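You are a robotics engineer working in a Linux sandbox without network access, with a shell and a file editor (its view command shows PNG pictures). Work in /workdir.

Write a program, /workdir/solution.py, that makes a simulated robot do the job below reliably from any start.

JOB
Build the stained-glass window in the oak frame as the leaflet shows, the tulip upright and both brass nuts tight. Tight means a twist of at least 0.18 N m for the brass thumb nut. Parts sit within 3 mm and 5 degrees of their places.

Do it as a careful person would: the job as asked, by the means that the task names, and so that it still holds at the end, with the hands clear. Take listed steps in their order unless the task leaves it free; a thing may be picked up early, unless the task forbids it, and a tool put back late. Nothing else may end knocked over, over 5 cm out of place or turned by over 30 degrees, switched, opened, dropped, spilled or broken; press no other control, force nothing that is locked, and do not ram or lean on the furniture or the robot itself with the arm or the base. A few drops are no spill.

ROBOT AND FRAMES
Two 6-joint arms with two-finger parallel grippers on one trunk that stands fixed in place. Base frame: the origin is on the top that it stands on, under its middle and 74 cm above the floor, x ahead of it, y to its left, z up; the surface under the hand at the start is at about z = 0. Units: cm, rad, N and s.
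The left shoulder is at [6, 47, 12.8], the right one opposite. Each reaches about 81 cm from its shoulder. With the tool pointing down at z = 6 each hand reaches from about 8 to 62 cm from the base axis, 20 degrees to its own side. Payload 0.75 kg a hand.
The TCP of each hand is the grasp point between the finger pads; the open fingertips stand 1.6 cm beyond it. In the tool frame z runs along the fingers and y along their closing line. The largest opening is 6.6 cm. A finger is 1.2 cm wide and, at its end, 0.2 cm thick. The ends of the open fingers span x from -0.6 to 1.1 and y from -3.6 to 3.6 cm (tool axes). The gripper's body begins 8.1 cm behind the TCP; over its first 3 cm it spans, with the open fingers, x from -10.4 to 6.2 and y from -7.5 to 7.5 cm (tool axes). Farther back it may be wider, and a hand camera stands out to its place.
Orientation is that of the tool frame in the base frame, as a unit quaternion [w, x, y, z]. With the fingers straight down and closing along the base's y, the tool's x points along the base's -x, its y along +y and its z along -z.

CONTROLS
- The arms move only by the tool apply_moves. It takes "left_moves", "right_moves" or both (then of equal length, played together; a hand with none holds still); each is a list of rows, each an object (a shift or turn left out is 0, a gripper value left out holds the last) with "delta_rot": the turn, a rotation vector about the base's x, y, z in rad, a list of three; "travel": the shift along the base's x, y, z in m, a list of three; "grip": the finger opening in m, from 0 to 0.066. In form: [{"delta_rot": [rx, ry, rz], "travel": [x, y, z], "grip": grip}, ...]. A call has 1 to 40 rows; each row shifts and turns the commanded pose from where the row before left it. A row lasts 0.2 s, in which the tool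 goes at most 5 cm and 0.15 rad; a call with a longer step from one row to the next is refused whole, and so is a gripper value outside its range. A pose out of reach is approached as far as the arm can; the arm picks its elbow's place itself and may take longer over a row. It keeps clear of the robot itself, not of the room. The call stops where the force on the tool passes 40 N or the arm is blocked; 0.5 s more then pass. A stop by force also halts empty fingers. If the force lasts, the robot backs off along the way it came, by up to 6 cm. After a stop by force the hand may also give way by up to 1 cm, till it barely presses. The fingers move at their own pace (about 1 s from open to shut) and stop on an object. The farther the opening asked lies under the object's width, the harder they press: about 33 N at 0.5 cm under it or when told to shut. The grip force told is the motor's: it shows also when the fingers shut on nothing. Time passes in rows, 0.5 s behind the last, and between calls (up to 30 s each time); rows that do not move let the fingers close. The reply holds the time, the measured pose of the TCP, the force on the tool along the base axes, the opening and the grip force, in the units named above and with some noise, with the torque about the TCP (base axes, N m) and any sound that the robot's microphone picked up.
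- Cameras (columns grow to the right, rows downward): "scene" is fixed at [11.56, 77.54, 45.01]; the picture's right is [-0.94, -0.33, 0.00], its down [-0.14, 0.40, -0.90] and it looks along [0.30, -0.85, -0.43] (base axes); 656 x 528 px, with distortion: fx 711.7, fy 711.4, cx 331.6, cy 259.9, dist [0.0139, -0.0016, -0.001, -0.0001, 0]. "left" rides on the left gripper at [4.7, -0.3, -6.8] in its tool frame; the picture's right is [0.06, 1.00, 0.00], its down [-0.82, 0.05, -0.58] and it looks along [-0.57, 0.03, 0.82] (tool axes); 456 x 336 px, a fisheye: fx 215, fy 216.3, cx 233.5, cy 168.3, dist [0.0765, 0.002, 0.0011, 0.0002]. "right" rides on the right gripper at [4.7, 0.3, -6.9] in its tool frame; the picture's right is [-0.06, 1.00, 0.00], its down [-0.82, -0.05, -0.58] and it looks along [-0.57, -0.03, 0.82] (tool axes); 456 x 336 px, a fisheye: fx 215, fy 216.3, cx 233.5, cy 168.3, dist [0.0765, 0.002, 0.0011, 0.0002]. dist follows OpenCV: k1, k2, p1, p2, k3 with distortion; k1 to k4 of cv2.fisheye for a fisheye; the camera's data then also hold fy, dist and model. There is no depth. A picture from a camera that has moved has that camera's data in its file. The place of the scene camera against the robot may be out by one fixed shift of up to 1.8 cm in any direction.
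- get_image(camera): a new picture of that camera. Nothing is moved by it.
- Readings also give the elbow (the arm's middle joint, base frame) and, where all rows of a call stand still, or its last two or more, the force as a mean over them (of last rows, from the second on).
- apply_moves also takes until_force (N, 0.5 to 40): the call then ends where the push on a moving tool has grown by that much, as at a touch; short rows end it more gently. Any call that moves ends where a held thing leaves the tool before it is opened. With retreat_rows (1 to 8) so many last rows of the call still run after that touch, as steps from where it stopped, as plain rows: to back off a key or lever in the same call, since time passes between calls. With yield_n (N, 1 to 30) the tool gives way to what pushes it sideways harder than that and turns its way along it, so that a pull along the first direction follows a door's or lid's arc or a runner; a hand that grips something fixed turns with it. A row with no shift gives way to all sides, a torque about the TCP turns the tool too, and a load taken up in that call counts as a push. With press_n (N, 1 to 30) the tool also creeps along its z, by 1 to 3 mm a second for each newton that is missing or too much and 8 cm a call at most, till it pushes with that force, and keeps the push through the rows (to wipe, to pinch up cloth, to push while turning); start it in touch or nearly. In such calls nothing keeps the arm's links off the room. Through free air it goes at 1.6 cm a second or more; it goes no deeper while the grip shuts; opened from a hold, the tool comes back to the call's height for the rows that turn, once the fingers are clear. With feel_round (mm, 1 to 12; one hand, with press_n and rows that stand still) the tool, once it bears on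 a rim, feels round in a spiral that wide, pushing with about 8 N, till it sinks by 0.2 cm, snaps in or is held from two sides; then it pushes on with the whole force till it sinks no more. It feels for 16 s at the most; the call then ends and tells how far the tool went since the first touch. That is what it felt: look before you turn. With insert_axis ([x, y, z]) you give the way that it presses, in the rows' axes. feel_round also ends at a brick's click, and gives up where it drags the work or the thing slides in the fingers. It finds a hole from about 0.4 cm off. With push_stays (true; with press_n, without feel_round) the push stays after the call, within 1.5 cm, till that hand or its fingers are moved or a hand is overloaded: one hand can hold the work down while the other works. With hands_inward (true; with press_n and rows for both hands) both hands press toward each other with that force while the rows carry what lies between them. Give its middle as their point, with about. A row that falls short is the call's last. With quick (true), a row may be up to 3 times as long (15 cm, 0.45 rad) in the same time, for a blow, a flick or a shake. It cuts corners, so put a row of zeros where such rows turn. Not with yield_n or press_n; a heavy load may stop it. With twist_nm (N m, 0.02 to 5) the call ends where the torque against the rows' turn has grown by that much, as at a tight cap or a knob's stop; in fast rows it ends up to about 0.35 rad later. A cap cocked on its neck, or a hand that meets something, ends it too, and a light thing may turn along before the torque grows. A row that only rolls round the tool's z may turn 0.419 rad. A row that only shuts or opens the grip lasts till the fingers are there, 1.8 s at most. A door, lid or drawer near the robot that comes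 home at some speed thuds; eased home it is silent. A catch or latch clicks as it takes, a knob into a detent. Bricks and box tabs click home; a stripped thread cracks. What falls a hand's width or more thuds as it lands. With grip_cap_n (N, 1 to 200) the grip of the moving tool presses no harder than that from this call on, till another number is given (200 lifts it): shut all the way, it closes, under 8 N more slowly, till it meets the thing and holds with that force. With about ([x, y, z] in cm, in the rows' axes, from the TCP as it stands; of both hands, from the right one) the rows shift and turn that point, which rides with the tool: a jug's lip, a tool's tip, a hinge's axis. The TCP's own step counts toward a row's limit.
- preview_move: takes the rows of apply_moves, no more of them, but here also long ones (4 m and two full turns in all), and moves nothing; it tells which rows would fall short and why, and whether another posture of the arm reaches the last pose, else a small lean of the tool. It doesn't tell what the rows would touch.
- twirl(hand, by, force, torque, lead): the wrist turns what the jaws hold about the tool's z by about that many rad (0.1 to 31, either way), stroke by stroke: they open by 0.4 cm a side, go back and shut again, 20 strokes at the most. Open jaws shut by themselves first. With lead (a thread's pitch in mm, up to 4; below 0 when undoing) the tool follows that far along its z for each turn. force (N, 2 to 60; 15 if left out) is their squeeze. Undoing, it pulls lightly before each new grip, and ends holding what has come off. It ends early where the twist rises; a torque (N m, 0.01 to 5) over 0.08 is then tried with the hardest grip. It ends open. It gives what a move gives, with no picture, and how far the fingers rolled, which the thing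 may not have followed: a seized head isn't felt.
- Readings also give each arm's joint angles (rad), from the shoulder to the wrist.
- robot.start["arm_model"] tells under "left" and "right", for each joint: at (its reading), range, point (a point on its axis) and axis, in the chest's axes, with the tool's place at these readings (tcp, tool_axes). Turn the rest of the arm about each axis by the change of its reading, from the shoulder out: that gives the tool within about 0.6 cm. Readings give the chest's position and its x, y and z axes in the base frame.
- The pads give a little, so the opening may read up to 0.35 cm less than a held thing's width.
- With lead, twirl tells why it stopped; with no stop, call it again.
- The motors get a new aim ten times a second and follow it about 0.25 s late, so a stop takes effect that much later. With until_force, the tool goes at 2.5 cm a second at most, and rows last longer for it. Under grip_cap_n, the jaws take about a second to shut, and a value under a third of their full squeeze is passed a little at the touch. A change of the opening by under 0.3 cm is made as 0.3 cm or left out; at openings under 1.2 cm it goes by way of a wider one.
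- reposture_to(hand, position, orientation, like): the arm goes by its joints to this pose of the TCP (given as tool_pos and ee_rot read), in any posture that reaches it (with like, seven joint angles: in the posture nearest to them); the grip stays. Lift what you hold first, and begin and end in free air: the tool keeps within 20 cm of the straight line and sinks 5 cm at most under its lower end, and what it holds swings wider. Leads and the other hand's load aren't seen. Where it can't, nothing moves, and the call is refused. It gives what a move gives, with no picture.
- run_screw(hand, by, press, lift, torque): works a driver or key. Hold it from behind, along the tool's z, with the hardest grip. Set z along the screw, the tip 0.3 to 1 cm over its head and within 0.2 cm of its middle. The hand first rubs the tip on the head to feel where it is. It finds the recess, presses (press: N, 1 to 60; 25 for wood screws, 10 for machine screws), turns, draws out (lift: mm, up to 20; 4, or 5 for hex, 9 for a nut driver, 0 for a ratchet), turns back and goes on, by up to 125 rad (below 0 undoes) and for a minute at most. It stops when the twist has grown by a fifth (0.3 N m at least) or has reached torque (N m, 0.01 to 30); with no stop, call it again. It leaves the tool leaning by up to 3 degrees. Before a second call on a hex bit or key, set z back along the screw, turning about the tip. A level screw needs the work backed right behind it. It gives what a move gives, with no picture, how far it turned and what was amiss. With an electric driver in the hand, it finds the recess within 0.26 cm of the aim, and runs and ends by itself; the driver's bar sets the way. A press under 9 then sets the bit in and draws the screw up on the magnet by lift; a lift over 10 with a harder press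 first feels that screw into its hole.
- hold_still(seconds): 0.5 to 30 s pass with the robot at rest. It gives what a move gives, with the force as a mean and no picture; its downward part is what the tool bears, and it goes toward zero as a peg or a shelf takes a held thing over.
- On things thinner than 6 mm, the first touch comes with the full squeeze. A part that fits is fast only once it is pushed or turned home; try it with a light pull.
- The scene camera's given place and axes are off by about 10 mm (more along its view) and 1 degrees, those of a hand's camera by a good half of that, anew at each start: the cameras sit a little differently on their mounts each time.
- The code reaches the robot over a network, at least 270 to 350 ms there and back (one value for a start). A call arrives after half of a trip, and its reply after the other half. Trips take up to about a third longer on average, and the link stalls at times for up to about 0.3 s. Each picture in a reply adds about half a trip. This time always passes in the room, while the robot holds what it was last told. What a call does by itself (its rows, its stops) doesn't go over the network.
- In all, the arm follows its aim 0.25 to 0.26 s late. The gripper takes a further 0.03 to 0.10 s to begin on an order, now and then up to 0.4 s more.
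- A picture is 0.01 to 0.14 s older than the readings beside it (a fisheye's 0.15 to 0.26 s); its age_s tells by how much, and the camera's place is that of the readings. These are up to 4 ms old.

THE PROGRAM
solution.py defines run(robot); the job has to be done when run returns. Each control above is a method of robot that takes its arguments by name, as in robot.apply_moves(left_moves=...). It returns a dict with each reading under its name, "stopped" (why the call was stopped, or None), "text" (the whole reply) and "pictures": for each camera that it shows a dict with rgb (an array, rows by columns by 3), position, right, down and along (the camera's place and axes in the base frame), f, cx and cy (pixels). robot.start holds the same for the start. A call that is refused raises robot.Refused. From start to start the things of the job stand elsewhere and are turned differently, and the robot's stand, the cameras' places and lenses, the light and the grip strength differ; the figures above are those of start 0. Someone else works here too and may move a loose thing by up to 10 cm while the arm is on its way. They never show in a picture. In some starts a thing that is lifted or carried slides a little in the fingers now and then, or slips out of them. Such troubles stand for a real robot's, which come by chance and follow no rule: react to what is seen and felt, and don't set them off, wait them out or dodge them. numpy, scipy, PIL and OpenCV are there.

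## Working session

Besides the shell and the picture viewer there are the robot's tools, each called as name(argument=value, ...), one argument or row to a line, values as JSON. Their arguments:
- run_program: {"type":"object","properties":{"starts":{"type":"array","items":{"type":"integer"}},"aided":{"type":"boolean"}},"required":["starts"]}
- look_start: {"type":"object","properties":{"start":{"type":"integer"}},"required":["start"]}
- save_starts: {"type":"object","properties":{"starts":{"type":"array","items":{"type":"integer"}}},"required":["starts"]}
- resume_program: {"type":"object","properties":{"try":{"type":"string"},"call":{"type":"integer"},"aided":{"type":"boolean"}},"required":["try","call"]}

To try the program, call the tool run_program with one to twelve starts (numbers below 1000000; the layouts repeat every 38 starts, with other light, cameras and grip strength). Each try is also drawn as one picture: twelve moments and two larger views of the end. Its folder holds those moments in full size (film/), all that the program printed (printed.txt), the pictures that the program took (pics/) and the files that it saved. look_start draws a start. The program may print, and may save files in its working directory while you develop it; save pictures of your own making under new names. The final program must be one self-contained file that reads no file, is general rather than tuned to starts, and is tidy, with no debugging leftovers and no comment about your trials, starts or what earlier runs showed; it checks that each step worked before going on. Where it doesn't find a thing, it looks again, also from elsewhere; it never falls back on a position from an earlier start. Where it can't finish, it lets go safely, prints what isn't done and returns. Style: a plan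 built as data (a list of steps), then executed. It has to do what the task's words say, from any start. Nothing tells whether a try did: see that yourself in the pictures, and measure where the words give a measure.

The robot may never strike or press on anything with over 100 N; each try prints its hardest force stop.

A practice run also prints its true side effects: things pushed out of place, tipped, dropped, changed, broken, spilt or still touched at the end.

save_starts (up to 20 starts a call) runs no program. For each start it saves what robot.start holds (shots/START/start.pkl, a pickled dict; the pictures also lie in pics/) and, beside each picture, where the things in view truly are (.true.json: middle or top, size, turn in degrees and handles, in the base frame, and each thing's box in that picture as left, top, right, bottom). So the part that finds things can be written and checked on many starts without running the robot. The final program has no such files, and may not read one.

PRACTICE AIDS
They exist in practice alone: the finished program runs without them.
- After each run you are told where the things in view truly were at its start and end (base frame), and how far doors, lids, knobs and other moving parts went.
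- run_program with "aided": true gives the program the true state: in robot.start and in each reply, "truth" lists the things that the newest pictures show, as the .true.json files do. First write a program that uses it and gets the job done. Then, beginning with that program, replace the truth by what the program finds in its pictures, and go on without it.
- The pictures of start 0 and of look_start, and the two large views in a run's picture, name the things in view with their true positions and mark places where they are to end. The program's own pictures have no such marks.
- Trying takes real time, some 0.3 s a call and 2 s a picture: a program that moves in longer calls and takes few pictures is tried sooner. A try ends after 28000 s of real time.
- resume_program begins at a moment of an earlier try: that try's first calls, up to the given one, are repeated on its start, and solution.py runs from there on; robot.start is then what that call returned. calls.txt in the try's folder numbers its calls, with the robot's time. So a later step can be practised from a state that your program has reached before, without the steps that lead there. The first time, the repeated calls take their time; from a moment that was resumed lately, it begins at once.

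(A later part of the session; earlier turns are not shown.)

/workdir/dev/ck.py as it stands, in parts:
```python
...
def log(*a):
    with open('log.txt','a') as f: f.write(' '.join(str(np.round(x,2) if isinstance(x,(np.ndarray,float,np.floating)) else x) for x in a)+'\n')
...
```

```bash
cd /workdir && grep -vE "^CK|  see " runs/025_start624/log.txt | sed -n '/over 436/,/located 477/p' | cut -c1-170
```

```text
 over 436 release 1.0 lean 4 frame-err [-0.03  0.69]
    held-err 438 [ 0.17  0.61 -0.01] tilt 1 1
  hold 438 0.78 [   4.03    0.01    0.36    6.95    0.32 -178.82]
  pic 438 r  sh0.63 sh0.64 sh0.64
    held-err 439 [ 0.16  0.62 -0.01] tilt 1 1
  pic 439 l  oa0.80 lo0.80 lo0.79 sh0.91
    at 440 0.04 [-0.06 -0.06] z [9.16 9.13] F [ 8.01 10.44  4.04]
    held-err 441 [0.08 0.66 0.02] tilt 1 0
  hold 441 0.78 [   4.02    0.      0.28    6.14    0.41 -178.93]
  pic 441 r  sh0.69 sh0.68 sh0.67
    held-err 442 [0.09 0.66 0.03] tilt 1 0
   aim 0 [0. 0.]
  pic 442 l  oa0.78 lo0.80 lo0.81 sh0.90
    at 443 0.03 [-0.04 -0.04] z [8.78 8.77] F [ 8.66 11.57  3.78]
    at 444 0.05 [-0.01 -0.  ] z [8.12 8.15] F [6.89 9.83 6.15]
    at 445 0.14 [ 0.01 -0.  ] z [9.29 9.3 ] F [-6.55 -9.17 -5.65]
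   aim 2 [-0.06  0.06]
    at 446 -0.22 [0.02 0.01] z [9.   9.01] F [ 7.94 10.74  3.35]
    at 447 -0.05 [0.12 0.11] z [9.02 9.01] F [ 8.14 11.11  4.  ]
    at 448 -0.14 [-0.02 -0.03] z [8.34 8.38] F [6.39 8.87 7.29]
    at 449 -0.02 [0.05 0.09] z [9.32 9.34] F [-6.81 -9.2  -5.58]
   aim 4 [-0.06 -0.09]
    at 450 -0.15 [-0.06 -0.09] z [9.05 9.02] F [ 7.83 10.46  3.56]
    at 451 -0.1 [-0.   -0.02] z [8.93 8.92] F [ 8.37 11.24  4.06]
    at 452 -0.07 [-0.03 -0.03] z [8.87 8.85] F [ 8.5  11.65  4.22]
    at 453 -0.07 [-0.14 -0.12] z [8.11 8.15] F [ 7.13 10.25  5.76]
    at 454 -0.09 [-0.08 -0.07] z [9.44 9.48] F [-6.54 -9.06 -5.46]
   aim 6 [0.12 0.09]
    at 455 0.1 [0.1 0.1] z [9.14 9.11] F [ 8.6  12.24  4.25]
    at 456 0.12 [0.07 0.07] z [7.81 7.83] F [ 8.02 10.66  4.93]
    at 457 0.17 [0.17 0.18] z [7.12 7.16] F [2.52 3.69 6.12]
    held-err 458 [ 0.09  0.61 -0.5 ] tilt 16 0
  hold 458 0.78 [   3.63    0.02   -0.61  -17.31    0.8  -178.  ]
  pic 458 r  sh0.53 sh0.72
    held-err 459 [ 0.11  0.6  -0.1 ] tilt 17 16
  pic 459 l  oa0.79 lo0.79 lo0.81 sh0.88
    at 460 0.0 [0.19 0.21] z [6.23 6.26] F [-8.15 -8.65 -0.71]
    at 461 -0.05 [0.21 0.25] z [4.4  4.41] F [ 8.46 11.67  5.18]
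    at 462 -0.03 [0.23 0.27] z [2.83 2.85] F [ 7.24 10.82  5.78]
    at 463 -0.01 [0.18 0.2 ] z [1.07 1.08] F [5.95 9.63 4.46]
    TRUTH 466 long lead strip [41.9 -6.9 10. ] 0.0 1
    TRUTH 466 short lead strip [38.6 -6.7 12.7] -177.0 30
  pic 466 l 
   try short [ 0.    0.   11.26] 0.29
   try short [ 0.    0.   11.86] 0.32
  pic 467 r  oa0.81 lo0.54 lo0.61 sh0.33 sh0.42
   try short [ 0.    0.   11.26] 0.24
   try short [ 0.    0.   11.86] 0.28
  pic 472 r  oa0.76 lo0.44 lo0.36 sh0.27 sh0.30
   try short [ 0.    0.   11.26] 0.32
   try short [ 0.    0.   11.86] 0.33
  pic 475 r  oa0.72 lo0.26 lo0.43 sh0.35 sh0.42
   try short [ 0.    0.   11.26] 0.30
   try short [ 0.    0.   11.86] 0.28
 located 477 [ 0.03  0.09  0.49 -1.64  0.23 -0.62]
```

```bash
cd /workdir && cat src/55_eyes.py
```

```text
# ---------------------------------------------------------------- looking

LIKE = 0.5


class Ground:
    """The table from above, put together from several views, at some height over whatever things rest on."""

    CORNER, SIZE = np.array([-8.0, -76.0]), np.array([82.0, 136.0])

    def __init__(self, views, scene, height, material, cell):
        self.cell = cell
        grid = self.CORNER + cell * np.indices((self.SIZE / cell).astype(int)[::-1])[::-1].transpose(1, 2, 0)
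        points = np.dstack([grid, support_height(scene, grid.reshape(-1, 2)).reshape(grid.shape[:2]) + height])
        total, self.weight = np.zeros((*grid.shape[:2], 4), np.float32), np.full(grid.shape[:2], 1e-6, np.float32)
        for view in views:
            pixels, sight = view.pixels(points), norm(points - view.pose[:3, 3])
            coarse = 4.0 * np.indices(view.size[::-1] // 4)[::-1].reshape(2, -1).T
            depth = view.cast(view.rays(coarse), view.robot_parts + scene)[0].reshape(view.size[::-1] // 4)
            free = look_up(cv2.erode(depth.astype(np.float32), np.ones((3, 3))), pixels / 4) > sight - 4
            weight = (view.shows(pixels) & free) * (view.pose[2, 3] / sight) ** 2 * (30 / sight) ** 3
            total += weight[..., None] * look_up(np.dstack([view.colours(), view.materials(0)[material]]), pixels)
            self.weight += weight
        total /= self.weight[..., None]
        self.seen, self.points = self.weight > 0.01, points
        self.suits = np.where(self.seen, total[..., 3] / 255, 0.3).astype(np.float32)
        slopes = gradients(cv2.GaussianBlur(total[..., :3] * np.float32((3, 2, 1)), (0, 0), 0.8))
        inside = cv2.erode(self.seen.astype(np.uint8), np.ones((5, 5)))
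        self.edges = [inside * part / (slopes[0] + slopes[2] + 0.05 ** 2) for part in slopes]

    def matches(self, length, width, count, wanted):
        """The poses at which a rectangle of the material suits it best, with their marks."""
        rim = min(0.6 + 0.15 * width, 2.0)
        reach = int((np.hypot(length, width) / 2 + 2 * rim) / self.cell)
        y, x = self.cell * (np.indices((2 * reach + 1,) * 2) - reach)
        angles = np.arange(0, np.pi, np.clip(0.7 * width / length, 3 * DEG, 6 * DEG if length > 3 else 45 * DEG))
        best, heading = np.full(self.suits.shape, -1, np.float32), np.zeros(self.suits.shape)
        for angle in angles:
            cos, sin = np.cos(angle), np.sin(angle)
            u, v = np.abs(cos * x + sin * y) - length / 2, np.abs(cos * y - sin * x) - width / 2
            out = np.maximum(u, v)
            inside, ring, band = out < 0, (out > 0.3 * rim) & (out < 1.3 * rim), np.exp(-(out / (0.35 * rim)) ** 2)
            nx, ny = np.where(u > v, cos, -sin), np.where(u > v, sin, cos)
            kernels = [inside / inside.sum() - 0.6 * ring / ring.sum()]
            kernels += [0.8 * band / band.sum() * part for part in (nx * nx - 0.3, 2 * nx * ny, ny * ny - 0.3)]
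            marks = sum(cv2.filter2D(layer, -1, kernel.astype(np.float32))
                        for layer, kernel in zip([self.suits] + self.edges, kernels))
            heading[marks > best] = angle
            best = np.maximum(best, marks)
        best[~wanted(self.points)] = -1
        for _ in range(count):
            at = np.unravel_index(best.argmax(), best.shape)
            yield best[at], shift(*self.points[at][:2]) @ turn(Z, heading[at])
            best[norm(self.points[..., :2] - self.points[at][:2]) < 1.0 + 0.25 * length] = -1


class Face:
    """A pane's plane, put together from several views, in which its motif is looked for up to `reach` away."""

    CELL = 0.2

    def __init__(self, views, scene, place, reach):
        self.middle, self.reach = place @ shift(z=PANE_HEIGHT / 2), reach
        self.x, self.z = self.square(reach + 5)
        total, weight = np.zeros((*self.x.shape, 2), np.float32), np.full(self.x.shape, 1e-12, np.float32)
        for view in views:
            off_face = carry(invert(self.middle), view.pose[:3, 3])[1]
            points = carry(self.middle, np.dstack([self.x, np.full(self.x.shape, 0.2 * np.sign(off_face)), self.z]))
            pixels, sight = view.pixels(points), norm(points - view.pose[:3, 3])
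            free = view.shows(pixels) & (abs(off_face) > 0.15 * sight)
            free[free] = view.cast(unit(points[free] - view.pose[:3, 3]), scene + view.robot_parts)[0] > sight[free] - 0.3
            share = free * (20 * abs(off_face) / sight ** 2) ** 3
            total += share[..., None] * look_up(view.colours(), pixels)[..., :2]
            weight += share
        self.colours, self.seen = total / weight[..., None], np.float32(weight > 1e-9)

    def square(self, half):
        steps = self.CELL * np.arange(-round(half / self.CELL), round(half / self.CELL) + 1)
        return np.meshgrid(steps, steps)

    def find(self, name, angles=(0.0,)):
        """How well the pane's motif suits the best of the poses in the plane, up to 1, and that pose."""
        ground, motif, blobs = MOTIFS[name]
        step = np.subtract(motif, ground)
        share = (self.colours - ground) @ step / (step @ step)
        foreign = norm(self.colours - ground - share.clip(-0.3, 1.3)[..., None] * step) / norm(step)
        side = np.float32(np.clip(3 * share - 1.5, -1, 1) * np.exp(-(foreign / 0.35) ** 2)) * self.seen
        (across, up), best = self.square(5), (-1.0, None)
        for angle in angles:
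            x, z = np.abs(np.cos(angle) * across - np.sin(angle) * up), np.sin(angle) * across + np.cos(angle) * up
            inside, z = (x < PANE_WIDTH / 2) & (np.abs(z) < PANE_HEIGHT / 2), z + PANE_HEIGHT / 2
            drawn = np.any([np.abs((x - cx - shear * (z - cz)) / wide) ** power + np.abs((z - cz) / high) ** power < 1
                            for cx, cz, wide, high, power, shear in blobs], 0)
            marks = 0
            for sign, zone in ((0.5, inside & drawn), (-0.5, inside & ~drawn)):
                total, seen = (cv2.filter2D(layer, -1, np.float32(zone / zone.sum())) for layer in (side, self.seen))
                marks = marks + sign * total / (0.8 * np.maximum(seen, 0.4) + 0.2)
            marks[np.hypot(self.x, self.z) > self.reach + 0.01] = -1
            at = np.unravel_index(marks.argmax(), marks.shape)
            place = self.middle @ shift(self.x[at], 0, self.z[at]) @ turn(Y, angle) @ shift(z=-PANE_HEIGHT / 2)
            best = max(best, (marks[at], place), key=lambda entry: entry[0])
        return best


def support_height(scene, spots):
    """The height of the table, or of the board or base on it, under these spots."""
    height = np.zeros(len(spots))
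    for shape, place in scene:
        for kind in STANDS:
            if shape is kind.shape:
                length, width, top = kind.rests[0].footprint
                local = carry(invert(place), np.c_[spots, height])[:, :2]
                height[(np.abs(local) < (length / 2, width / 2)).all(1)] = top
    return height


def propped(shape, place, scene):
    """The pose that a thing takes if it is let down there onto the table and onto the low things on it."""
    middle, points, zenith = carry(place, shape.middle), carry(place, shape.rim), np.r_[place[:2, 3], 300.0]
    rays = unit(points * (1, 1, 0) - zenith)
    depth = zenith[2] / -rays[:, 2]
    for other, at in scene:
        which, hit, _ = other.cast(carry(invert(at), zenith), rays @ at[:3, :3], depth)
        depth[which] = hit
    ground = zenith[2] + depth * rays[:, 2]
    slopes = 0.02 * (np.indices((41, 41)).reshape(2, -1).T - 20)
    lifts = (np.where(ground < 4, ground, 0) - points[:, 2] - slopes @ (points - middle)[:, :2].T).max(1)
    best = (lifts + 0.5 * norm(slopes)).argmin()
    return shift(*middle + lifts[best] * Z) @ turn(np.cross(np.r_[slopes[best], 0], Z), 1.0) @ shift(*-middle) @ place


def in_sight(eye, points, scene):
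    """The share of the points that nothing hides from there."""
    rays, hidden = unit(points - eye), np.zeros(len(points), bool)
    for shape, place in scene:
        hidden[shape.cast(carry(invert(place), eye), rays @ place[:3, :3], norm(points - eye) - 1.5)[0]] = True
    return 1 - hidden.mean()


class Eyes:
    """Takes pictures and brings what they show into the filter."""

    def __init__(self, robot, world, driver):
        self.robot, self.world, self.driver = robot, world, driver

    def snap(self, arm, picture=None):
        picture = picture or self.robot.get_image(camera=arm.side)['pictures'][arm.side]
        self.world.arm_moved(arm, solve_joints(arm.side, camera_pose(picture) @ invert(arm.mount)))
        arm.table = table_colour(picture['rgb'], arm.table)
        view = View(picture, arm.table)
        view.arm, view.joints, view.opening, view.other = arm, arm.joints, arm.opening, arm.other.shapes()
        return self.aim(view)

    def aim(self, view):
        """Gives a view the pose that is now thought right for it."""
        tool = view.arm.tool_at(view.joints)
        view.pose = tool @ view.arm.camera.place
        view.robot_parts = [(finger_shape(round(view.opening, 1)), tool)] + view.other + TRUNK
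        return view

    @contextlib.contextmanager
    def back_at(self, view):
        """Lets the filter go back to the posture in which a view was taken."""
        now = view.arm.joints
        self.world.arm_moved(view.arm, view.joints)
        yield self.aim(view)
        self.world.arm_moved(view.arm, now)

    def measure_fingers(self, view):
        """Learns from the fingers' outline how the camera sits on its mount."""
        arm = view.arm
        with self.back_at(view):
            view.robot_parts = []
            seen = fit([view], finger_shape(round(view.opening, 2)), arm.world(), self.world.doubt(arm, arm.camera), [],
                       lambda points: points[:, 2] > -2.3)
            if seen.quality > 0.6:
                self.world.learn(arm, arm.camera, seen._replace(information=seen.information / 3, pull=seen.pull / 3))
        return seen

    def measure(self, view, thing, enough=0.45):
        """Fits a thing to a view, and learns from that if it suits."""
        with self.back_at(view):
            seen = fit([view], thing.kind.shape, thing.world(), self.world.doubt(thing, view.arm.camera),
                       self.world.shapes([thing]))
            if seen.quality > enough and seen.amount > 6:
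                self.world.learn(thing, view.arm.camera, seen)
        return seen

    def follow(self, view, thing, doubts, enough=0.45):
        """Fits a thing that may have shifted by one of these covariances; a wider one has to suit clearly better."""
        before, best, after = self.world.save(), None, None
        for doubt in doubts:
            needed = max(best.quality + 0.08, enough + 0.1) if best else enough
            self.world.restore(before)
            self.world.loosen(thing, doubt)
            seen = self.measure(view, thing, needed)
            if best is None or seen.quality > needed and seen.amount > 6:
                best, after = seen, self.world.save()
            if best.quality > 0.72 or best.amount <= 6:
                break
        self.world.restore(after)
        return best

    def face(self, views, pane, place, reach):
        return Face(list(map(self.aim, views)), self.world.shapes([pane]), place, reach)

    def slide_of(self, view, strip):
        """How far a long strip has slid along itself, by where its long edges are seen to end."""
        outline = Outline(self.aim(view), ENDLESS, strip.world(), self.world.shapes([strip]))
        if len(outline.points) < 10:
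            return 0.0
        support = outline.weight * (agreement(*outline.measure(strip.world(), 2.0)[:2]) - 0.4)
        slides = np.arange(-20, 21) * 0.25
        covered = np.abs(outline.points[:, 2] - LONG_LENGTH / 2 - slides[:, None]) < LONG_LENGTH / 2
        marks = covered @ support - (0.9 + 0.4 * np.abs(slides)) * (slides != 0)
        return slides[marks.argmax()]

    def shown(self, view, thing):
        """How much of a thing's edges a view should show."""
        return Outline(self.aim(view), thing.kind.shape, thing.world(), self.world.shapes([thing])).weight.sum()

    def best_views(self, views, thing, count):
        amounts = [self.shown(view, thing) for view in views]
        return [views[i] for i in np.argsort(amounts)[::-1][:count] if amounts[i] > 6]

    def try_out(self, thing, parent, place, covariance, views):
        """Supposes a thing to be about there. Gives how well the views bear that out, and the filter after them."""
        before = self.world.save()
        self.world.reset(thing, parent, place, covariance)
        fits = []
        for view in self.best_views(views, thing, 3):
            fits.append(self.measure(view, thing, 0.3))
            if fits[0].quality < 0.3:
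                break
        quality = sum(seen.quality * seen.amount for seen in fits) / (sum(seen.amount for seen in fits) + 10)
        if thing.kind is PANE:
            quality = 0.4 * quality + 0.6 * self.face(views, thing, thing.world(), 0.2).find(thing.name)[0]
        others = self.world.shapes([thing] + [other for other in self.world.things if other.parent is thing])
        overlap = thing.kind.shape.overlap(thing.world(), others + TRUNK)
        after = self.world.save()
        self.world.restore(before)
        return quality - overlap, after

    def suppose(self, thing, place, views, rests, good=0.72):
        """Tries the ways in which a thing may rest about there; gives the best mark and the filter after it."""
        best, guesses = (-1.0, None), [(place @ rest.place, rest, rest.doubt) for rest in rests]
        for guess, rest, _ in guesses[:] if rests[-1].rarity == FALLEN and thing.kind is not NUT else ():
            leaning = propped(thing.kind.shape, guess, self.world.shapes([thing]))
            if np.abs(carry(leaning, thing.kind.shape.corners) - carry(guess, thing.kind.shape.corners)).max() > 0.4:
                guesses.append((leaning, rest, PROPPED))
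        for guess, rest, doubt in guesses:
            to_thing = adjoint(invert(rest.place))
            quality, state = self.try_out(thing, None, guess, to_thing @ doubt @ to_thing.T, views)
            best = max(best, (quality - rest.rarity, state), key=lambda entry: entry[0])
            if best[0] > good:
                break
        return best

    def on_table(self, spots):
        """Which of these spots lie on the part of the table that belongs to the job."""
        inside = [shape.rough_distance(spots) > 1.0 for shape, _ in self.world.room[1:4]]
        inside += [norm(spots[..., :2] - at[:2]) > 10 for at in SHOULDERS.values()]
        return np.all(inside, 0) & (spots[..., 0] > -4) & (spots[..., 1] < 42)

    def candidates(self, kind, count, views, wanted, fallen):
        """Places where things of a kind may rest, each with its mark and its ways of resting.

        A place counts for less where a close look has found nothing.
        """
        scene, rests = self.world.shapes(), [rest for rest in kind.rests if fallen or rest.rarity < FALLEN]
        taken = [thing.middle()[:2] for thing in self.world.things if thing.kind is kind and thing.known()]
        length, width, height = rests[0].footprint
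        ground = Ground(list(map(self.aim, views)), scene, height, kind.material, 0.25 if width < 3 else 0.5)
        highest = 0 if kind in STANDS else BASE_TOP if fallen and kind.material != OAK else BOARD_TOP
        for mark, place in ground.matches(length, width, count + 3, lambda spots: self.on_table(spots) & wanted(spots)):
            place[2, 3] = support_height(scene, place[None, :2, 3])[0]
            if place[2, 3] <= highest and all(norm(place[:2, 3] - spot) > 2 for spot in taken):
                yield mark - 0.12 * sum(norm(place[:2, 3] - spot[:2]) < 3 for spot in self.world.blanks), place, rests

    def find(self, things, views, wanted=lambda spots: True, fallen=False):
        """Looks for things of one kind in the views, and tells whether all were found."""
        for thing in things:
            thing.parent, thing.found = None, False
        spots = sorted(self.candidates(things[0].kind, len(things), views, wanted, fallen), key=lambda spot: -spot[0])
        for thing in things:
            best = 1.1, None, None
            for number, (mark, place, rests) in enumerate(spots):
                if mark + 0.33 < best[0]:
                    break
                quality, state = self.suppose(thing, place, views, rests)
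                if quality > 0.3 and mark + quality / 2 > best[0]:
                    best = mark + quality / 2, state, number
            if best[1] is None:
                return False
            self.world.restore(best[1])
            del spots[best[2]]
        return True

    def find_pane(self, pane, views, centre, radius):
        """Looks by its motif for a pane that lies within a circle, and tells whether it was found."""
        finds = [self.face(views, pane, shift(*centre[:2], height) @ PANE.rests[0].place, radius)
                 .find(pane.name, np.arange(0, 360, 10) * DEG) for height in np.arange(0, BASE_TOP, 1.1)]
        place, best = max(finds, key=lambda find: find[0])[1], (LIKE, None)
        leaning = propped(PANE.shape, place, self.world.shapes([pane]))
        for guess, doubt in ((leaning, spread(0.3, 0.1, 0.3, 2, 4, 2)), (place, spread(0.4, 0.7, 0.4, 12, 4, 12))):
            middle = adjoint(shift(z=PANE_HEIGHT / 2))
            quality, state = self.try_out(pane, None, guess, middle @ doubt @ middle.T, views)
            best = max(best, (quality - FALLEN * (guess is place), state), key=lambda entry: entry[0])
        if best[1]:
            self.world.restore(best[1])
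        return bool(best[1])

    def face_colours(self, pane, views):
        """The colours over a pane's face, and the heights at which they lie."""
        grid = np.array(list(itertools.product(np.linspace(-2.6, 2.6, 12), [0], np.linspace(1.4, 6.2, 14))))
        total, weight = np.zeros(grid.shape), np.zeros(len(grid))
        for view in map(self.aim, views):
            off_face = carry(invert(pane.world()), view.pose[:3, 3])[1]
            points = carry(pane.world(), grid + 0.2 * np.sign(off_face) * Y)
            pixels, sight = view.pixels(points), norm(points - view.pose[:3, 3])
            free = view.cast(view.rays(pixels), self.world.shapes() + view.robot_parts)[0] > sight - 0.3
            share = (free & view.shows(pixels)) * (abs(off_face) / sight ** 2) ** 3
            total += share[:, None] * look_up(view.colours(), pixels[None])[0]
            weight += share
        return total[weight > 0, :2] / weight[weight > 0, None], grid[weight > 0, 2]

    def stances(self, arm, target, distance, rise, count=3000):
        """Random readings at which the camera shows a point above its fingers, and its poses there."""
        heading, rise = RANDOM.uniform(0, 2 * np.pi, count), RANDOM.uniform(*rise, count) * DEG
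        back = np.c_[np.cos(heading) * np.cos(rise), np.sin(heading) * np.cos(rise), np.sin(rise)]
        right = unit(np.cross(-back, Z))
        angles = np.c_[RANDOM.uniform(-np.pi, np.pi, count), RANDOM.uniform(-24, -14, count) * DEG]
        axes = np.stack([right, np.cross(-back, right), -back], -1) @ Rotation.from_euler('ZX', angles).as_matrix()
        cameras = poses(axes, target + back * RANDOM.uniform(*distance, (count, 1)))
        joints = arm.joints_for(cameras @ invert(arm.camera.place))
        usable = joint_room(arm.side, joints) > 0.1
        return joints[usable], cameras[usable]

    def go_to_see(self, arm, points, distance, rise, dislike, scene, earlier=(), keep_off=()):
        """Takes the camera to where it sees these points, if it can, and otherwise than in the earlier views.

        `dislike` rates the directions from the points to the camera.
        """
        target = np.mean(points, 0)
        joints, cameras = self.stances(arm, target, distance, rise)
        places, sights = cameras[:, :3, 3], unit(carry(invert(cameras), np.array(points)))
        backs = unit(places - target)
        cost = 0.5 * norm(places - target) + 0.08 * way_between(joints, arm.joints) + dislike(backs)
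        cost += 10 * (np.abs(sights[..., 1] + 0.3) > 0.28).mean(1)
        cost += sum(30 * np.maximum(backs @ unit(view.pose[:3, 3] - target) - 0.6, 0) for view in earlier)
        order = np.argsort(cost)[:600]
        obstacles = self.world.obstacles(arm) + list(keep_off)
        scene = scene + TRUNK + arm.other.shapes()
        failures = 0
        for batch in np.array_split(order, 10):
            for index in batch[clearance(arm, joints[batch], obstacles) > 2.4] if len(batch) else ():
                if in_sight(places[index], points, scene) > 0.6:
                    try:
                        self.driver.travel(arm, joints[index])
                        return True
                    except Trouble:
                        failures += 1
                        if failures > 2:
                            return False
        return False

    def view_of(self, points, distance, rise, dislike, scene, earlier=()):
        """A view of these points by the nearest hand that gets to see them; or None."""
        for arm in sorted(self.world.arms, key=lambda arm: norm(np.mean(points, 0) - SHOULDERS[arm.side])):
            if not arm.load:
                self.driver.park(arm.other)
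                self.driver.grip(arm, WIDEST)
                if self.go_to_see(arm, points, distance, rise, dislike, scene, earlier):
                    return self.snap(arm)
        return None
```

```bash
cd /workdir && grep -vE "^CK|  see " runs/025_start624/log.txt | sed -n '/STEP 5/,/over 436/p' | grep -E "held-err|hold|shut|TROUBLE|reach|STOP|SOUND" | cut -c1-150; grep "  pic" runs/025_start624/log.txt | awk '$2>=392 && $2<=504' | tr '\n' ';' | cut -c1-900; cat src/50_motion.py
```

```text
  reach 258 short strip [ 33.4  -35.78   1.38] right w 0.9 open 2.9 cost 5.26 askew [0. 0. 0.] misses 0
  shut 266 0.78 lean 1 [-0.05 -0.    0.17 -0.   -0.14 -0.  ]
    held-err 268 [ 0.52  0.21 -0.02] tilt 0 1
  hold 268 0.78 [-0.09  0.01 -0.14  0.16 -0.57 -0.35]
    held-err 271 [ 0.14  0.49 -0.02] tilt 1 0
  hold 271 0.78 [ -1.79   0.01  -0.15  -1.77  -0.55 178.91]
    held-err 272 [ 0.13  0.5  -0.04] tilt 1 1
    held-err 274 [0.01 0.47 0.05] tilt 1 0
  hold 274 0.78 [  -1.81    0.     -0.15    0.74    0.24 -178.96]
    held-err 275 [0.04 0.47 0.02] tilt 1 1
    held-err 294 [-0.04  0.44  0.05] tilt 0 0
  hold 294 0.78 [  -1.78   -0.01   -0.19    1.56    0.56 -178.52]
    held-err 295 [-0.01  0.46  0.03] tilt 0 1
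    held-err 297 [0.01 0.46 0.04] tilt 1 0
  hold 297 0.78 [  -1.77   -0.01   -0.22    1.75    0.42 -178.54]
    held-err 298 [0.03 0.46 0.01] tilt 1 0
    held-err 314 [0.11 0.51 0.1 ] tilt 0 0
  hold 314 0.78 [  -1.78   -0.01   -0.2     1.82    0.64 -178.49]
    held-err 315 [ 0.1   0.51 -0.05] tilt 0 1
    held-err 317 [-0.   0.5 -0. ] tilt 0 0
  hold 317 0.78 [  -1.78   -0.02   -0.19    1.79    0.47 -178.37]
    held-err 318 [ 0.    0.51 -0.03] tilt 0 0
    held-err 334 [-0.02  0.52  0.03] tilt 0 1
  hold 334 0.78 [  -1.77   -0.02   -0.21    1.68    0.72 -178.38]
    held-err 335 [-0.01  0.52 -0.01] tilt 0 1
    held-err 337 [-0.01  0.48  0.03] tilt 1 0
  hold 337 0.78 [  -1.78   -0.02   -0.18    1.22    0.59 -178.35]
    held-err 338 [ 0.02  0.48 -0.02] tilt 1 1
    held-err 353 [-0.04  0.47  0.02] tilt 1 0
  hold 353 0.78 [  -1.75   -0.02   -0.26    3.54    0.67 -178.33]
    held-err 354 [0.   0.48 0.05] tilt 1 1
    held-err 356 [-0.02  0.52  0.04] tilt 1 0
  hold 356 0.78 [  -1.74   -0.02   -0.27    3.28    0.57 -178.47]
    held-err 357 [0.01 0.52 0.02] tilt 1 0
    held-err 371 [0.02 0.56 0.02] tilt 0 0
  hold 371 0.78 [  -1.75   -0.02   -0.28    3.52    0.43 -178.48]
    held-err 372 [0.06 0.46 0.01] tilt 0 0
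    held-err 374 [-0.02  0.48  0.02] tilt 0 0
  hold 374 0.78 [  -1.75   -0.02   -0.24    3.31    0.45 -178.33]
    held-err 375 [-0.02  0.48 -0.  ] tilt 0 0
    held-err 382 [-0.02  0.52  0.02] tilt 0 0
  hold 382 0.78 [  -1.76   -0.02   -0.26    3.46    0.53 -178.4 ]
    held-err 383 [-0.01  0.52 -0.  ] tilt 0 0
  reach 392 short strip [14.04 -9.29  0.7 ] right w 0.9 open 2.2 cost 7.5 askew [-12.  -0.  -0.] misses 0
  shut 400 0.78 lean 17 [ 0.07  0.    0.05  0.   -0.12 -0.  ]
TROUBLE 402 the short strip has slipped out of the fingers
  reach 407 short strip [14.25 -9.51  0.65] right w 0.9 open 2.9 cost 6.45 askew [-12.  -0.   0.] misses 0
  shut 415 0.78 lean 23 [-0.05  0.    0.06  0.    0.35  0.  ]
    held-err 417 [-0.09  0.06 -0.22] tilt 9 9
  hold 417 0.78 [-0.13 -0.02 -0.08 -0.19  0.16  0.14]
TROUBLE 419 the short strip has slipped out of the fingers
  reach 425 short strip [ 13.36 -31.76   0.45] right w 1.2 open 3.2 cost 14.79 askew [0. 0. 0.] misses 0
  shut 433 0.78 lean 4 [-0.03  0.07  0.   -0.    0.   -0.02]
    held-err 435 [0.33 0.12 0.14] tilt 0 4
  hold 435 0.78 [ 0.17 -0.    0.08 -0.07 -4.2   0.31]
  pic 396 r  sh0.59 sh0.55;  pic 398 r  sh0.65 sh0.67;  pic 405 r ;  pic 407 r  oa0.65 st0.80 pa0.77 sh0.62 sh0.59;  pic 411 r  sh0.69 sh0.70;  pic 413 r  sh0.67 sh0.67;  pic 417 r  sh0.73;  pic 423 r ;  pic 425 r  oa0.76 st0.81 pa0.80 sh0.44 sh0.67;  pic 429 r  sh0.61 sh0.46;  pic 431 r  sh0.49 sh0.47;  pic 435 r  sh0.78;  pic 438 r  sh0.63 sh0.64 sh0.64;  pic 439 l  oa0.80 lo0.80 lo0.79 sh0.91;  pic 441 r  sh0.69 sh0.68 sh0.67;  pic 442 l  oa0.78 lo0.80 lo0.81 sh0.90;  pic 458 r  sh0.53 sh0.72;  pic 459 l  oa0.79 lo0.79 lo0.81 sh0.88;  pic 466 l ;  pic 467 r  oa0.81 lo0.54 lo0.61 sh0.33 sh0.42;  pic 472 r  oa0.76 lo0.44 lo0.36 sh0.27 sh0.30;  pic 475 r  oa0.72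 lo0.26 lo0.43 sh0.35 sh0.42;  pic 477 r  oa0.69 oa0.69 lo0.31 lo0.17 sh0.31 sh0.26;  pic 482 r  sh0.75;  pic 484 r  sh0.75;  pic 492 r ;  pic 494 r  oa0.79 st0.75 pa0.82 sh0.61 sh0.61;  pic 498 r  sh0.76;  pic 500 r  sh0.76;  pic


# ---------------------------------------------------------------- moving

EMPTY = 0.12


def paced(side, points, step, spin):
    """Points along a dense path of joint angles, one for each row, that start and end gently."""
    tools = link_poses(side, points)[:, TOOL]
    turns = norm(Rotation.from_matrix(tools[1:, :3, :3] @ tools[:-1, :3, :3].swapaxes(1, 2)).as_rotvec())
    effort = np.max([norm(np.diff(tools[:, :3, 3], axis=0)) / step, turns / spin,
                     np.abs(np.diff(points, axis=0)).max(1) / (1.5 * spin)], 0)
    effort = np.r_[0, np.cumsum(effort + 1e-9)]
    speeds = np.r_[0.25, 0.65, np.ones(max(0, int(np.ceil(effort[-1] - 1.8)))), 0.65, 0.25]
    marks = np.cumsum(speeds) / speeds.sum() * effort[-1]
    return np.array([np.interp(marks, effort, column) for column in points.T]).T


def straight(arm, start, end, count=12):
    """The readings along the straight way between two poses of the tool."""
    return arm.joints_for(np.array([blend(start, end, share) for share in np.linspace(0, 1, count)]))


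class Driver:
    """Moves the arms, and makes up for their sag and for the friction in their joints."""

    def __init__(self, robot, world):
        self.robot, self.world, self.stop = robot, world, None

    def take(self, reply):
        for arm in self.world.arms:
            self.world.arm_moved(arm, solve_joints(arm.side, tool_reading(arm.side, reply)))
            arm.opening = reply[arm.side + '_grip_width']
            arm.push = reply.get(arm.side + '_mean force', reply[arm.side + '_ft_force'])[2]
        return reply

    def check_loads(self):
        for arm in self.world.arms:
            if arm.load and arm.opening < EMPTY:
                thing, arm.load = arm.load, None
                self.world.lose(thing)
                raise Trouble(f'the {thing.name} has slipped out of the fingers')

    def play(self, arm, rows, **options):
        """Plays rows, and tells whether they ran to their end."""
        for first in range(0, len(rows), 40):
            try:
                reply = self.take(self.robot.apply_moves(**{arm.side + '_moves': rows[first:first + 40]}, **options))
            except self.robot.Refused as refusal:
                arm.command = arm.joints + slackness(arm.side, arm.joints)[0][0]
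                raise Trouble(f'a move was refused: {refusal}')
            self.stop = reply['stopped'] or ('out of reach' if 'out of reach' in reply['text'] else None)
            if self.stop:
                if arm.load:
                    self.take(self.robot.hold_still(seconds=0.6))
                arm.command = arm.joints + slackness(arm.side, arm.joints)[0][0]
            self.check_loads()
            if self.stop:
                return False
        return True

    def command(self, arm, commands, **options):
        lead_in = np.linspace(arm.command, commands[0], int(way_between(arm.command, commands[0]) / 1.5) + 1, endpoint=False)
        tools = link_poses(arm.side, np.r_[lead_in, commands])[:, TOOL]
        steps = np.diff(np.round(tools[:, :3, 3] - tools[0, :3, 3], 2), axis=0) / 100
        rows = [{'travel': list(step), 'delta_rot': list(twist_of(b @ invert(a))[3:])}
                for step, a, b in zip(steps, tools, tools[1:])] + [{}, {}]
        arm.command = commands[-1].copy()
        return self.play(arm, rows, **options)

    def follow(self, arm, joints, touching=False, **options):
        """Leads the readings through these rows of joint angles."""
        start, lead, commands = arm.joints, np.zeros(6), []
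        for a, b, sag, friction in zip(np.r_[[start], joints], joints, *slackness(arm.side, joints)):
            lead = np.clip(lead + (b - a) / 0.0015, -1, 1)
            commands.append(b + sag + friction * lead)
        whole = self.command(arm, np.array(commands), **options)
        if whole and not touching:
            self.anchor(arm, lead * (np.abs(lead) == 1) * (np.abs(joints - start).max(0) > 0.004))
        return whole

    def anchor(self, arm, turned):
        """Corrects what is thought to be commanded by where the joints came to rest, given how they last turned."""
        (sag,), (friction,) = slackness(arm.side, arm.joints)
        arm.command += 0.7 * np.abs(turned) * (arm.joints + sag + friction * turned - arm.command)
        arm.command = arm.command.clip(arm.joints + sag - 1.3 * friction, arm.joints + sag + 1.3 * friction)

    def relax(self, arm):
        """Takes the strain off an arm that bears on something."""
        self.follow(arm, np.tile(arm.joints, (2, 1)), touching=True)

    def glide(self, arm, target, step=1.2, **options):
        """Moves the tool straight to a pose."""
        points = straight(arm, arm.world(), target)
        if joint_room(arm.side, points).min() < -0.06:
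            raise Trouble('a pose is out of reach')
        return self.follow(arm, paced(arm.side, within_limits(arm.side, points), step, 0.06 * step), **options)

    def settle(self, arm, target, onward, **options):
        """Brings the tool to a pose such that every joint arrives turning as it will on the way onward."""
        goal = arm.joints_for(target)
        way = arm.joints_for(shift(*onward) @ target) - goal
        if joint_room(arm.side, goal) < -0.03 or np.abs(goal - arm.joints).max() > 1.0:
            raise Trouble('a pose is out of reach')
        before = goal - np.where(way < 0, -1, 1) * np.maximum(np.abs(way), 0.005)
        legs = [paced(arm.side, np.linspace(a, b, 12), 1.2, 0.07) for a, b in ((arm.joints, before), (before, goal))]
        return self.follow(arm, np.concatenate(legs), **options)

    def travel(self, arm, goal):
        """Brings an arm to these readings, round whatever is in the way."""
        load = arm.load and (arm.load.kind.shape, arm.load.place)
        for pace in (1.5, 0.8):
            for margin in (2.5, 1.8, 1.2, 0.7):
                path = find_path(arm, within_limits(arm.side, goal), self.world.obstacles(arm), load, margin)
                if path:
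                    break
            else:
                raise Trouble(f'the {arm.side} arm finds no way')
            legs = [paced(arm.side, np.linspace(a, b, 30), pace * margin, 0.12) for a, b in zip(path, path[1:])]
            if self.follow(arm, np.concatenate(legs)):
                return
        raise Trouble(f'the {arm.side} arm is stopped on its way')

    def park(self, arm):
        outward = np.sign(SHOULDERS[arm.side][1])
        goal = solve_joints(arm.side, shift(30, 42 * outward, 33) @ turn(Z, -0.3 * outward) @ turn(Y, np.pi - 0.3))
        if way_between(arm.joints, goal) > 6:
            self.travel(arm, goal)

    def grip(self, arm, opening):
        if opening == 0 or abs(opening - arm.opening) > 0.1:
            self.play(arm, [{'grip': opening / 100}, {}])
```

```bash
cd /workdir && cat > dev/pk.py <<'E'
import sys,glob,re
for d in sorted(glob.glob(f'/workdir/runs/{sys.argv[1]}_*')):
    k=None;n={};t={};st={}
    for l in open(d+'/log.txt'):
        if l.startswith('STEP'): k=int(l.split()[1]);n[k]=0;st[k]=0
        if l.startswith('   aim'): n[k]+=1
        if l.startswith('  stroke'): st[k]+=1
        m=re.match(r'CK \d+ (\d+) t=(\d+)',l)
        if m: t[int(m[1])]=int(m[2])
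    print(d[-3:],'pecks',' '.join('%2d'%n[k] for k in n),'| strokes',st.get(12),st.get(13),'| dt',[t[k+1]-t[k] for k in t if k+1 in t],t.get(0))
E
python3 dev/pk.py 025; sed -n 1,200p src/20_shapes.py | grep -n -A12 -E "^def (long|short|pane)_solids|^[A-Z_, ]+ = " | head -90
```

```text
609 pecks  1  1  1  1  1  2  1  1  1  1  1  1  1  3 | strokes 15 15 | dt [83, 194, 157, 106, 123, 102, 109, 155, 76, 74, 89, 83, 348] 91
616 pecks  2  5  1  1  1  1 10  9  1  1  1  4  1  1 | strokes 15 15 | dt [146, 123, 103, 87, 90, 127, 245, 215, 86, 85, 97, 103, 334] 80
618 pecks  5  1  1  2  1  2  1  3  4  2  2  3  1  1 | strokes 14 16 | dt [136, 152, 131, 177, 79, 101, 103, 207, 109, 98, 94, 96, 336] 85
623 pecks  1  1  5  1  1  3  4  0 | strokes None None | dt [84, 126, 210, 108, 92, 142, 122] 76
624 pecks  1  3  1  5  6 22  4 98  1 | strokes None None | dt [90, 109, 77, 123, 193, 310, 236, 1496] 92
625 pecks  1  1  1  3  2 11  4  2  2  1  3  1  3 13 | strokes 15 15 | dt [89, 130, 124, 175, 107, 236, 123, 93, 110, 77, 238, 73, 360] 83
626 pecks  1  1  1  1  1  2 31  1  1  1  1  1  5  1 | strokes 17 15 | dt [92, 71, 114, 367, 88, 133, 491, 115, 72, 77, 73, 117, 520] 93
628 pecks  2  1  1  1  1  5  2  7  1  2  1  4  1  1 | strokes 15 15 | dt [92, 164, 154, 118, 100, 155, 85, 162, 72, 101, 82, 97, 323] 80
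631 pecks  1  2  2 17  1  5  1  3  1  1  1  3  1  2 | strokes 15 15 | dt [85, 81, 102, 539, 199, 137, 122, 100, 84, 80, 94, 86, 328] 89
632 pecks  5  1  1  1  1  1  1  1  1  2  1  2  4  4 | strokes 18 15 | dt [147, 66, 100, 156, 102, 134, 123, 148, 92, 79, 74, 135, 444] 93
633 pecks  5 18  1  4  1  1  4  1  1  1  1  1  1  1 | strokes 17 44 | dt [290, 272, 131, 184, 113, 66, 96, 256, 131, 76, 131, 75, 363] 83
645 pecks  5  1  1  3  1  1  8  1  1  2  1  1  1  2 | strokes 15 19 | dt [335, 105, 131, 176, 74, 70, 164, 152, 123, 136, 130, 81, 337] 101
5:TABLE, OAK, PLY, LEAD, BRASS, BLACK, PAPER, GLASS, STAINED, ANY = range(10)
6-Solid = namedtuple('Solid', 'corners material face_material round', defaults=(None, False))
7-
8-
9-def box(xs, ys, zs, material, face_material=None):
10-    """A box between these bounds; one number stands for plus and minus that."""
11-    spans = [(-s, s) if np.isscalar(s) else s for s in (xs, ys, zs)]
12-    return Solid(np.array(list(itertools.product(*spans)), float), material, face_material)
13-
14-
15-def lathe(rings, material, x=0.0, sides=20):
16-    """A round solid through rings of (radius, height)."""
17-    angles = np.arange(sides) * 2 * np.pi / sides
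--
105:BASE_TOP, POST_TOP, STUD_TOP = 3.36, 19.28, 21.9
106:SOCKET_U, SOCKET_FLOOR, POST_U, STUD_U = 3.22, 0.8, 10.3, 10.5
107:PANE_WIDTH, PANE_HEIGHT, LONG_LENGTH, WEB, HEART = 6.0, 7.6, 18.4, 0.3, 0.6
108:RAIL_HEIGHT, RAIL_LIP, BOARD_TOP = 1.4, 0.5, 0.8
109:RACK_PLACES = tuple(itertools.product((-4.3, 4.3), (-8.5, 0.0, 8.5)))
110:HOLDER_PLACES = ((-5.22, 10.26), (0.7, 10.26))
111:FINGERTIP, WIDEST = 1.6, 6.6
112-
113-
114-def frame_solids():
115-    """The oak frame: x runs along the window, y across it."""
116-    base, post = (0.53, BASE_TOP), (BASE_TOP, POST_TOP)
117-    half = [box((SOCKET_U + 0.63, 13.03), 0.46, base, OAK), box((9.53, 11.43), 1.075, post, OAK),
118-            *mirrored([box((9.1, 9.53), (0.27, 1.075), post, OAK)], Y),
119-            lathe([(0.275, POST_TOP), (0.275, STUD_TOP - 0.15), (0.15, STUD_TOP)], BRASS, STUD_U, 12)]
120-    return [box(13.5, 4.8, (0, base[0]), BLACK), box(SOCKET_U - 0.63, 0.46, base, OAK),
121-            *mirrored([box(13.03, (0.46, 4.3), base, OAK)], Y), *mirrored(half, X)]
122-
123-
124:def long_solids():
125-    """A long strip, from its foot up; the grooves open along x."""
126-    return [box(WEB / 2, 0.3, (0, LONG_LENGTH), LEAD), *mirrored([box(0.6, (0.3, 0.45), (0, LONG_LENGTH), LEAD)], Y)]
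127-
128-
129:def short_solids():
130-    """A short strip about its middle, along x; the grooves open along z."""
131-    return [box(2.51, 0.3, HEART / 2, LEAD), *mirrored([box(2.51, (0.3, 0.45), 0.6, LEAD)], Y),
132-            *mirrored([box((2.51, 3.0), 0.185, HEART / 2, LEAD)], X)]
133-
134-
135:def pane_solids():
136-    return [box(PANE_WIDTH / 2, 0.2, (0, PANE_HEIGHT), GLASS, ANY)]
137-
138-
139-def rail_solids():
140-    """The top rail, from the face that rests on the posts."""
141-    return [box(11.8, 1.2, (0, RAIL_HEIGHT), OAK), *mirrored([box(8.78, (0.57, 1.2), (-RAIL_LIP, 0), OAK)], Y),
142-            *mirrored([lathe([(0.373, -0.012), (0.373, RAIL_HEIGHT + 0.012)], BLACK, STUD_U, 12)], X)]
143-
144-
145-def nut_solids():
146-    return [lathe([(1.28, 0), (1.28, 1.22)], BRASS), lathe([(0.79, 1.22), (0.4, 1.75)], BRASS, sides=12),
147-            lathe([(0.4, 1.75), (0.75, 2.05), (0.08, 3.0)], BRASS, sides=12)]
```

```bash
cd /workdir && grep -vE "^  pic|^   try|^CK|held-err|  see " runs/025_start633/log.txt | sed -n '/STEP 13/,$p' | grep -vE "^    at" | cut -c1-200 | awk '!/STOP/' | head -70
```

```text
STEP 13 brass nut
  reach 847 brass nut [48.94  8.07  1.47] right w 2.56 open 4.6 cost 5.33 askew [0. 0. 0.] misses 0
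  shut 856 2.33 lean 49 [-0.12 -0.03 -0.14 -0.08  0.3   0.  ]
  hold 858 2.33 [ 0.24 -0.02 -0.28 -0.07 -1.45 -0.25]
 over 859 release 0.0 lean 49 frame-err [0.06 0.05]
  hold 861 2.33 [ 0.23  0.04 -0.24 11.35 -1.5   9.48]
  hold 864 2.33 [ 0.23  0.04 -0.23 11.37 -1.51  9.39]
  stud 1.25
   aim 0 [0. 0.]
  hold 872 2.33 [ 0.25  0.04 -0.23 11.4  -1.47  9.37]
 located 877 [-0.04  0.    0.67 -0.2  -1.22 -0.04]
  reach 878 brass nut [58.66 -3.01 22.85] right w 2.56 open 3.6 cost 0.0 askew [0. 0. 0.] misses 0
  stroke 889 right lean 50 h 0.6 turned 40.42 False asked 40.0 [2.35, 33.8, 2.33, ''] [(21.3, 26.0), (20.7, -115.0)]
  stroke 893 right lean 50 h 0.59 turned 40.38 False asked 40.0 [2.33, 33.3, 2.33, ''] [(21.3, 26.0), (20.7, -115.0)]
  stroke 898 right lean 50 h 0.58 turned 40.21 False asked 40.0 [2.35, 33.4, 2.33, ''] [(21.3, -51.0), (20.7, -116.0)]
  stroke 902 right lean 50 h 0.57 turned 40.72 False asked 40.0 [2.35, 33.3, 2.33, ''] [(21.3, -51.0), (20.7, -116.0)]
  stroke 906 right lean 50 h 0.56 turned 41.07 False asked 40.0 [2.35, 32.7, 2.33, ''] [(21.3, -51.0), (20.7, -116.0)]
    TRUTH 907 oak frame [48.7 -6.4 11. ] -166.0 0
    TRUTH 907 long lead strip [45.6 -7.2 10. ] 14.0 0
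    TRUTH 907 long lead strip [51.9 -5.6 10. ] 14.0 0
    TRUTH 907 short lead strip [48.8 -6.4 11.3] -166.0 0
    TRUTH 907 short lead strip [54.9 -4.8 11.3] -165.0 0
    TRUTH 907 blue pane [55.  -4.8  7.2] -166.0 0
    TRUTH 907 leaf pane [48.8 -6.4  7.2] 14.0 0
    TRUTH 907 blue pane [42.5 -8.   7.2] 14.0 0
    TRUTH 907 amber pane [42.5 -8.  15.4] 14.0 0
    TRUTH 907 tulip pane [48.8 -6.3 15.4] -166.0 0
    TRUTH 907 amber pane [54.9 -4.8 15.4] 15.0 0
    TRUTH 907 top rail [48.7 -6.4 19.8] -165.0 0
  stroke 911 right lean 50 h 0.54 turned 40.7 False asked 40.0 [2.35, 32.9, 2.33, ''] [(21.2, 178.0), (20.7, -117.0)]
  stroke 915 right lean 50 h 0.53 turned 40.91 False asked 40.0 [2.38, 33.0, 2.35, ''] [(21.2, 178.0), (20.7, -117.0)]
  stroke 919 right lean 50 h 0.52 turned 40.95 False asked 40.0 [2.38, 32.9, 2.35, ''] [(21.2, 178.0), (20.7, -117.0)]
  stroke 924 right lean 50 h 0.51 turned 40.88 False asked 40.0 [2.4, 32.9, 2.33, ''] [(21.2, 46.0), (20.7, -117.0)]
  stroke 928 right lean 51 h 0.5 turned 40.47 False asked 40.0 [2.35, 32.9, 2.33, ''] [(21.2, 46.0), (20.7, -117.0)]
  stroke 932 right lean 51 h 0.49 turned 40.52 False asked 40.0 [2.4, 32.9, 2.35, ''] [(21.2, 46.0), (20.7, -117.0)]
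    TRUTH 933 short lead strip [42.5 -8.  11.3] -167.0 0
  stroke 937 right lean 50 h 0.48 turned 40.99 False asked 40.0 [2.35, 32.9, 2.33, ''] [(21.2, -84.0), (20.7, -117.0)]
  stroke 941 right lean 51 h 0.46 turned 40.95 False asked 40.0 [2.33, 33.0, 2.33, ''] [(21.2, -84.0), (20.7, -117.0)]
  stroke 945 right lean 50 h 0.45 turned 40.86 False asked 40.0 [2.33, 33.1, 2.33, ''] [(21.2, -84.0), (20.7, -117.0)]
    TRUTH 946 short lead strip [55.  -5.1 11.3] -166.0 0
    TRUTH 946 blue pane [55.1 -5.1  7.2] -166.0 0
    TRUTH 946 amber pane [55.  -5.1 15.4] 14.0 0
  stroke 950 right lean 51 h 0.44 turned 41.05 False asked 40.0 [2.33, 32.9, 2.3, ''] [(21.1, 178.0), (20.7, -118.0)]
  stroke 954 right lean 50 h 0.43 turned 40.98 False asked 40.0 [2.33, 32.9, 2.33, ''] [(21.1, 178.0), (20.7, -118.0)]
  stroke 958 right lean 51 h 0.42 turned 41.06 False asked 40.0 [2.3, 33.1, 2.3, ''] [(21.1, 178.0), (20.7, -118.0)]
    TRUTH 959 long lead strip [51.9 -5.9 10. ] 13.0 0
    TRUTH 959 tulip pane [48.8 -6.6 15.4] -167.0 0
  stroke 963 right lean 51 h 0.41 turned 40.47 False asked 40.0 [2.3, 32.8, 2.33, ''] [(21.1, 130.0), (20.7, -118.0)]
  stroke 967 right lean 50 h 0.4 turned 40.95 False asked 40.0 [2.3, 32.9, 2.3, ''] [(21.1, 130.0), (20.7, -118.0)]
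  stroke 971 right lean 50 h 0.38 turned 40.94 False asked 40.0 [2.33, 32.7, 2.33, ''] [(21.1, 130.0), (20.7, -118.0)]
  stroke 976 right lean 50 h 0.37 turned 39.48 False asked 40.0 [2.33, 33.4, 2.33, ''] [(21.1, 129.0), (20.7, -116.0)]
  stroke 980 right lean 51 h 0.36 turned 40.27 False asked 40.0 [2.33, 33.3, 2.33, ''] [(21.1, 129.0), (20.7, -116.0)]
  stroke 984 right lean 51 h 0.35 turned 40.3 False asked 40.0 [2.33, 33.6, 2.33, ''] [(21.1, 129.0), (20.7, -116.0)]
    TRUTH 985 long lead strip [51.9 -5.3 10. ] 15.0 0
    TRUTH 985 short lead strip [54.9 -4.4 11.3] -165.0 0
    TRUTH 985 blue pane [55.  -4.4  7.2] -165.0 0
  stroke 989 right lean 51 h 0.34 turned 40.3 False asked 40.0 [2.33, 33.1, 2.33, ''] [(21.1, 128.0), (20.7, -116.0)]
  stroke 993 right lean 50 h 0.33 turned 40.29 False asked 40.0 [2.33, 32.5, 2.33, ''] [(21.1, 128.0), (20.7, -116.0)]
  stroke 997 right lean 50 h 0.32 turned 40.32 False asked 40.0 [2.47, 33.4, 2.33, ''] [(21.1, 128.0), (20.7, -116.0)]
    TRUTH 998 tulip pane [48.8 -6.2 15.4] -164.0 0
  stroke 1002 right lean 50 h 0.31 turned 40.48 False asked 40.0 [2.47, 32.8, 2.47, ''] [(21.1, 126.0), (20.7, -116.0)]
  stroke 1006 right lean 50 h 0.3 turned 40.56 False asked 40.0 [2.47, 33.3, 2.33, ''] [(21.1, 126.0), (20.7, -116.0)]
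  stroke 1010 right lean 51 h 0.28 turned 39.93 False asked 40.0 [2.35, 33.2, 2.33, ''] [(21.1, 126.0), (20.7, -116.0)]
    TRUTH 1011 amber pane [54.9 -4.5 15.4] 15.0 0
  stroke 1015 right lean 50 h 0.27 turned 40.59 False asked 40.0 [2.47, 32.9, 2.47, ''] [(21.1, 41.0), (20.7, -116.0)]
  stroke 1019 right lean 50 h 0.26 turned 39.92 False asked 40.0 [2.5, 33.1, 2.5, ''] [(21.1, 41.0), (20.7, -116.0)]
  stroke 1023 right lean 50 h 0.25 turned 40.15 False asked 40.0 [2.5, 33.3, 2.47, ''] [(21.1, 41.0), (20.7, -116.0)]
  stroke 1028 right lean 50 h 0.24 turned 40.42 False asked 40.0 [2.45, 32.8, 2.33, ''] [(21.1, -69.0), (20.7, -116.0)]
  stroke 1032 right lean 50 h 0.23 turned 40.58 False asked 40.0 [2.33, 33.2, 2.33, ''] [(21.1, -69.0), (20.7, -116.0)]
  stroke 1036 right lean 50 h 0.22 turned 40.68 False asked 40.0 [2.33, 33.0, 2.33, ''] [(21.1, -69.0), (20.7, -116.0)]
```

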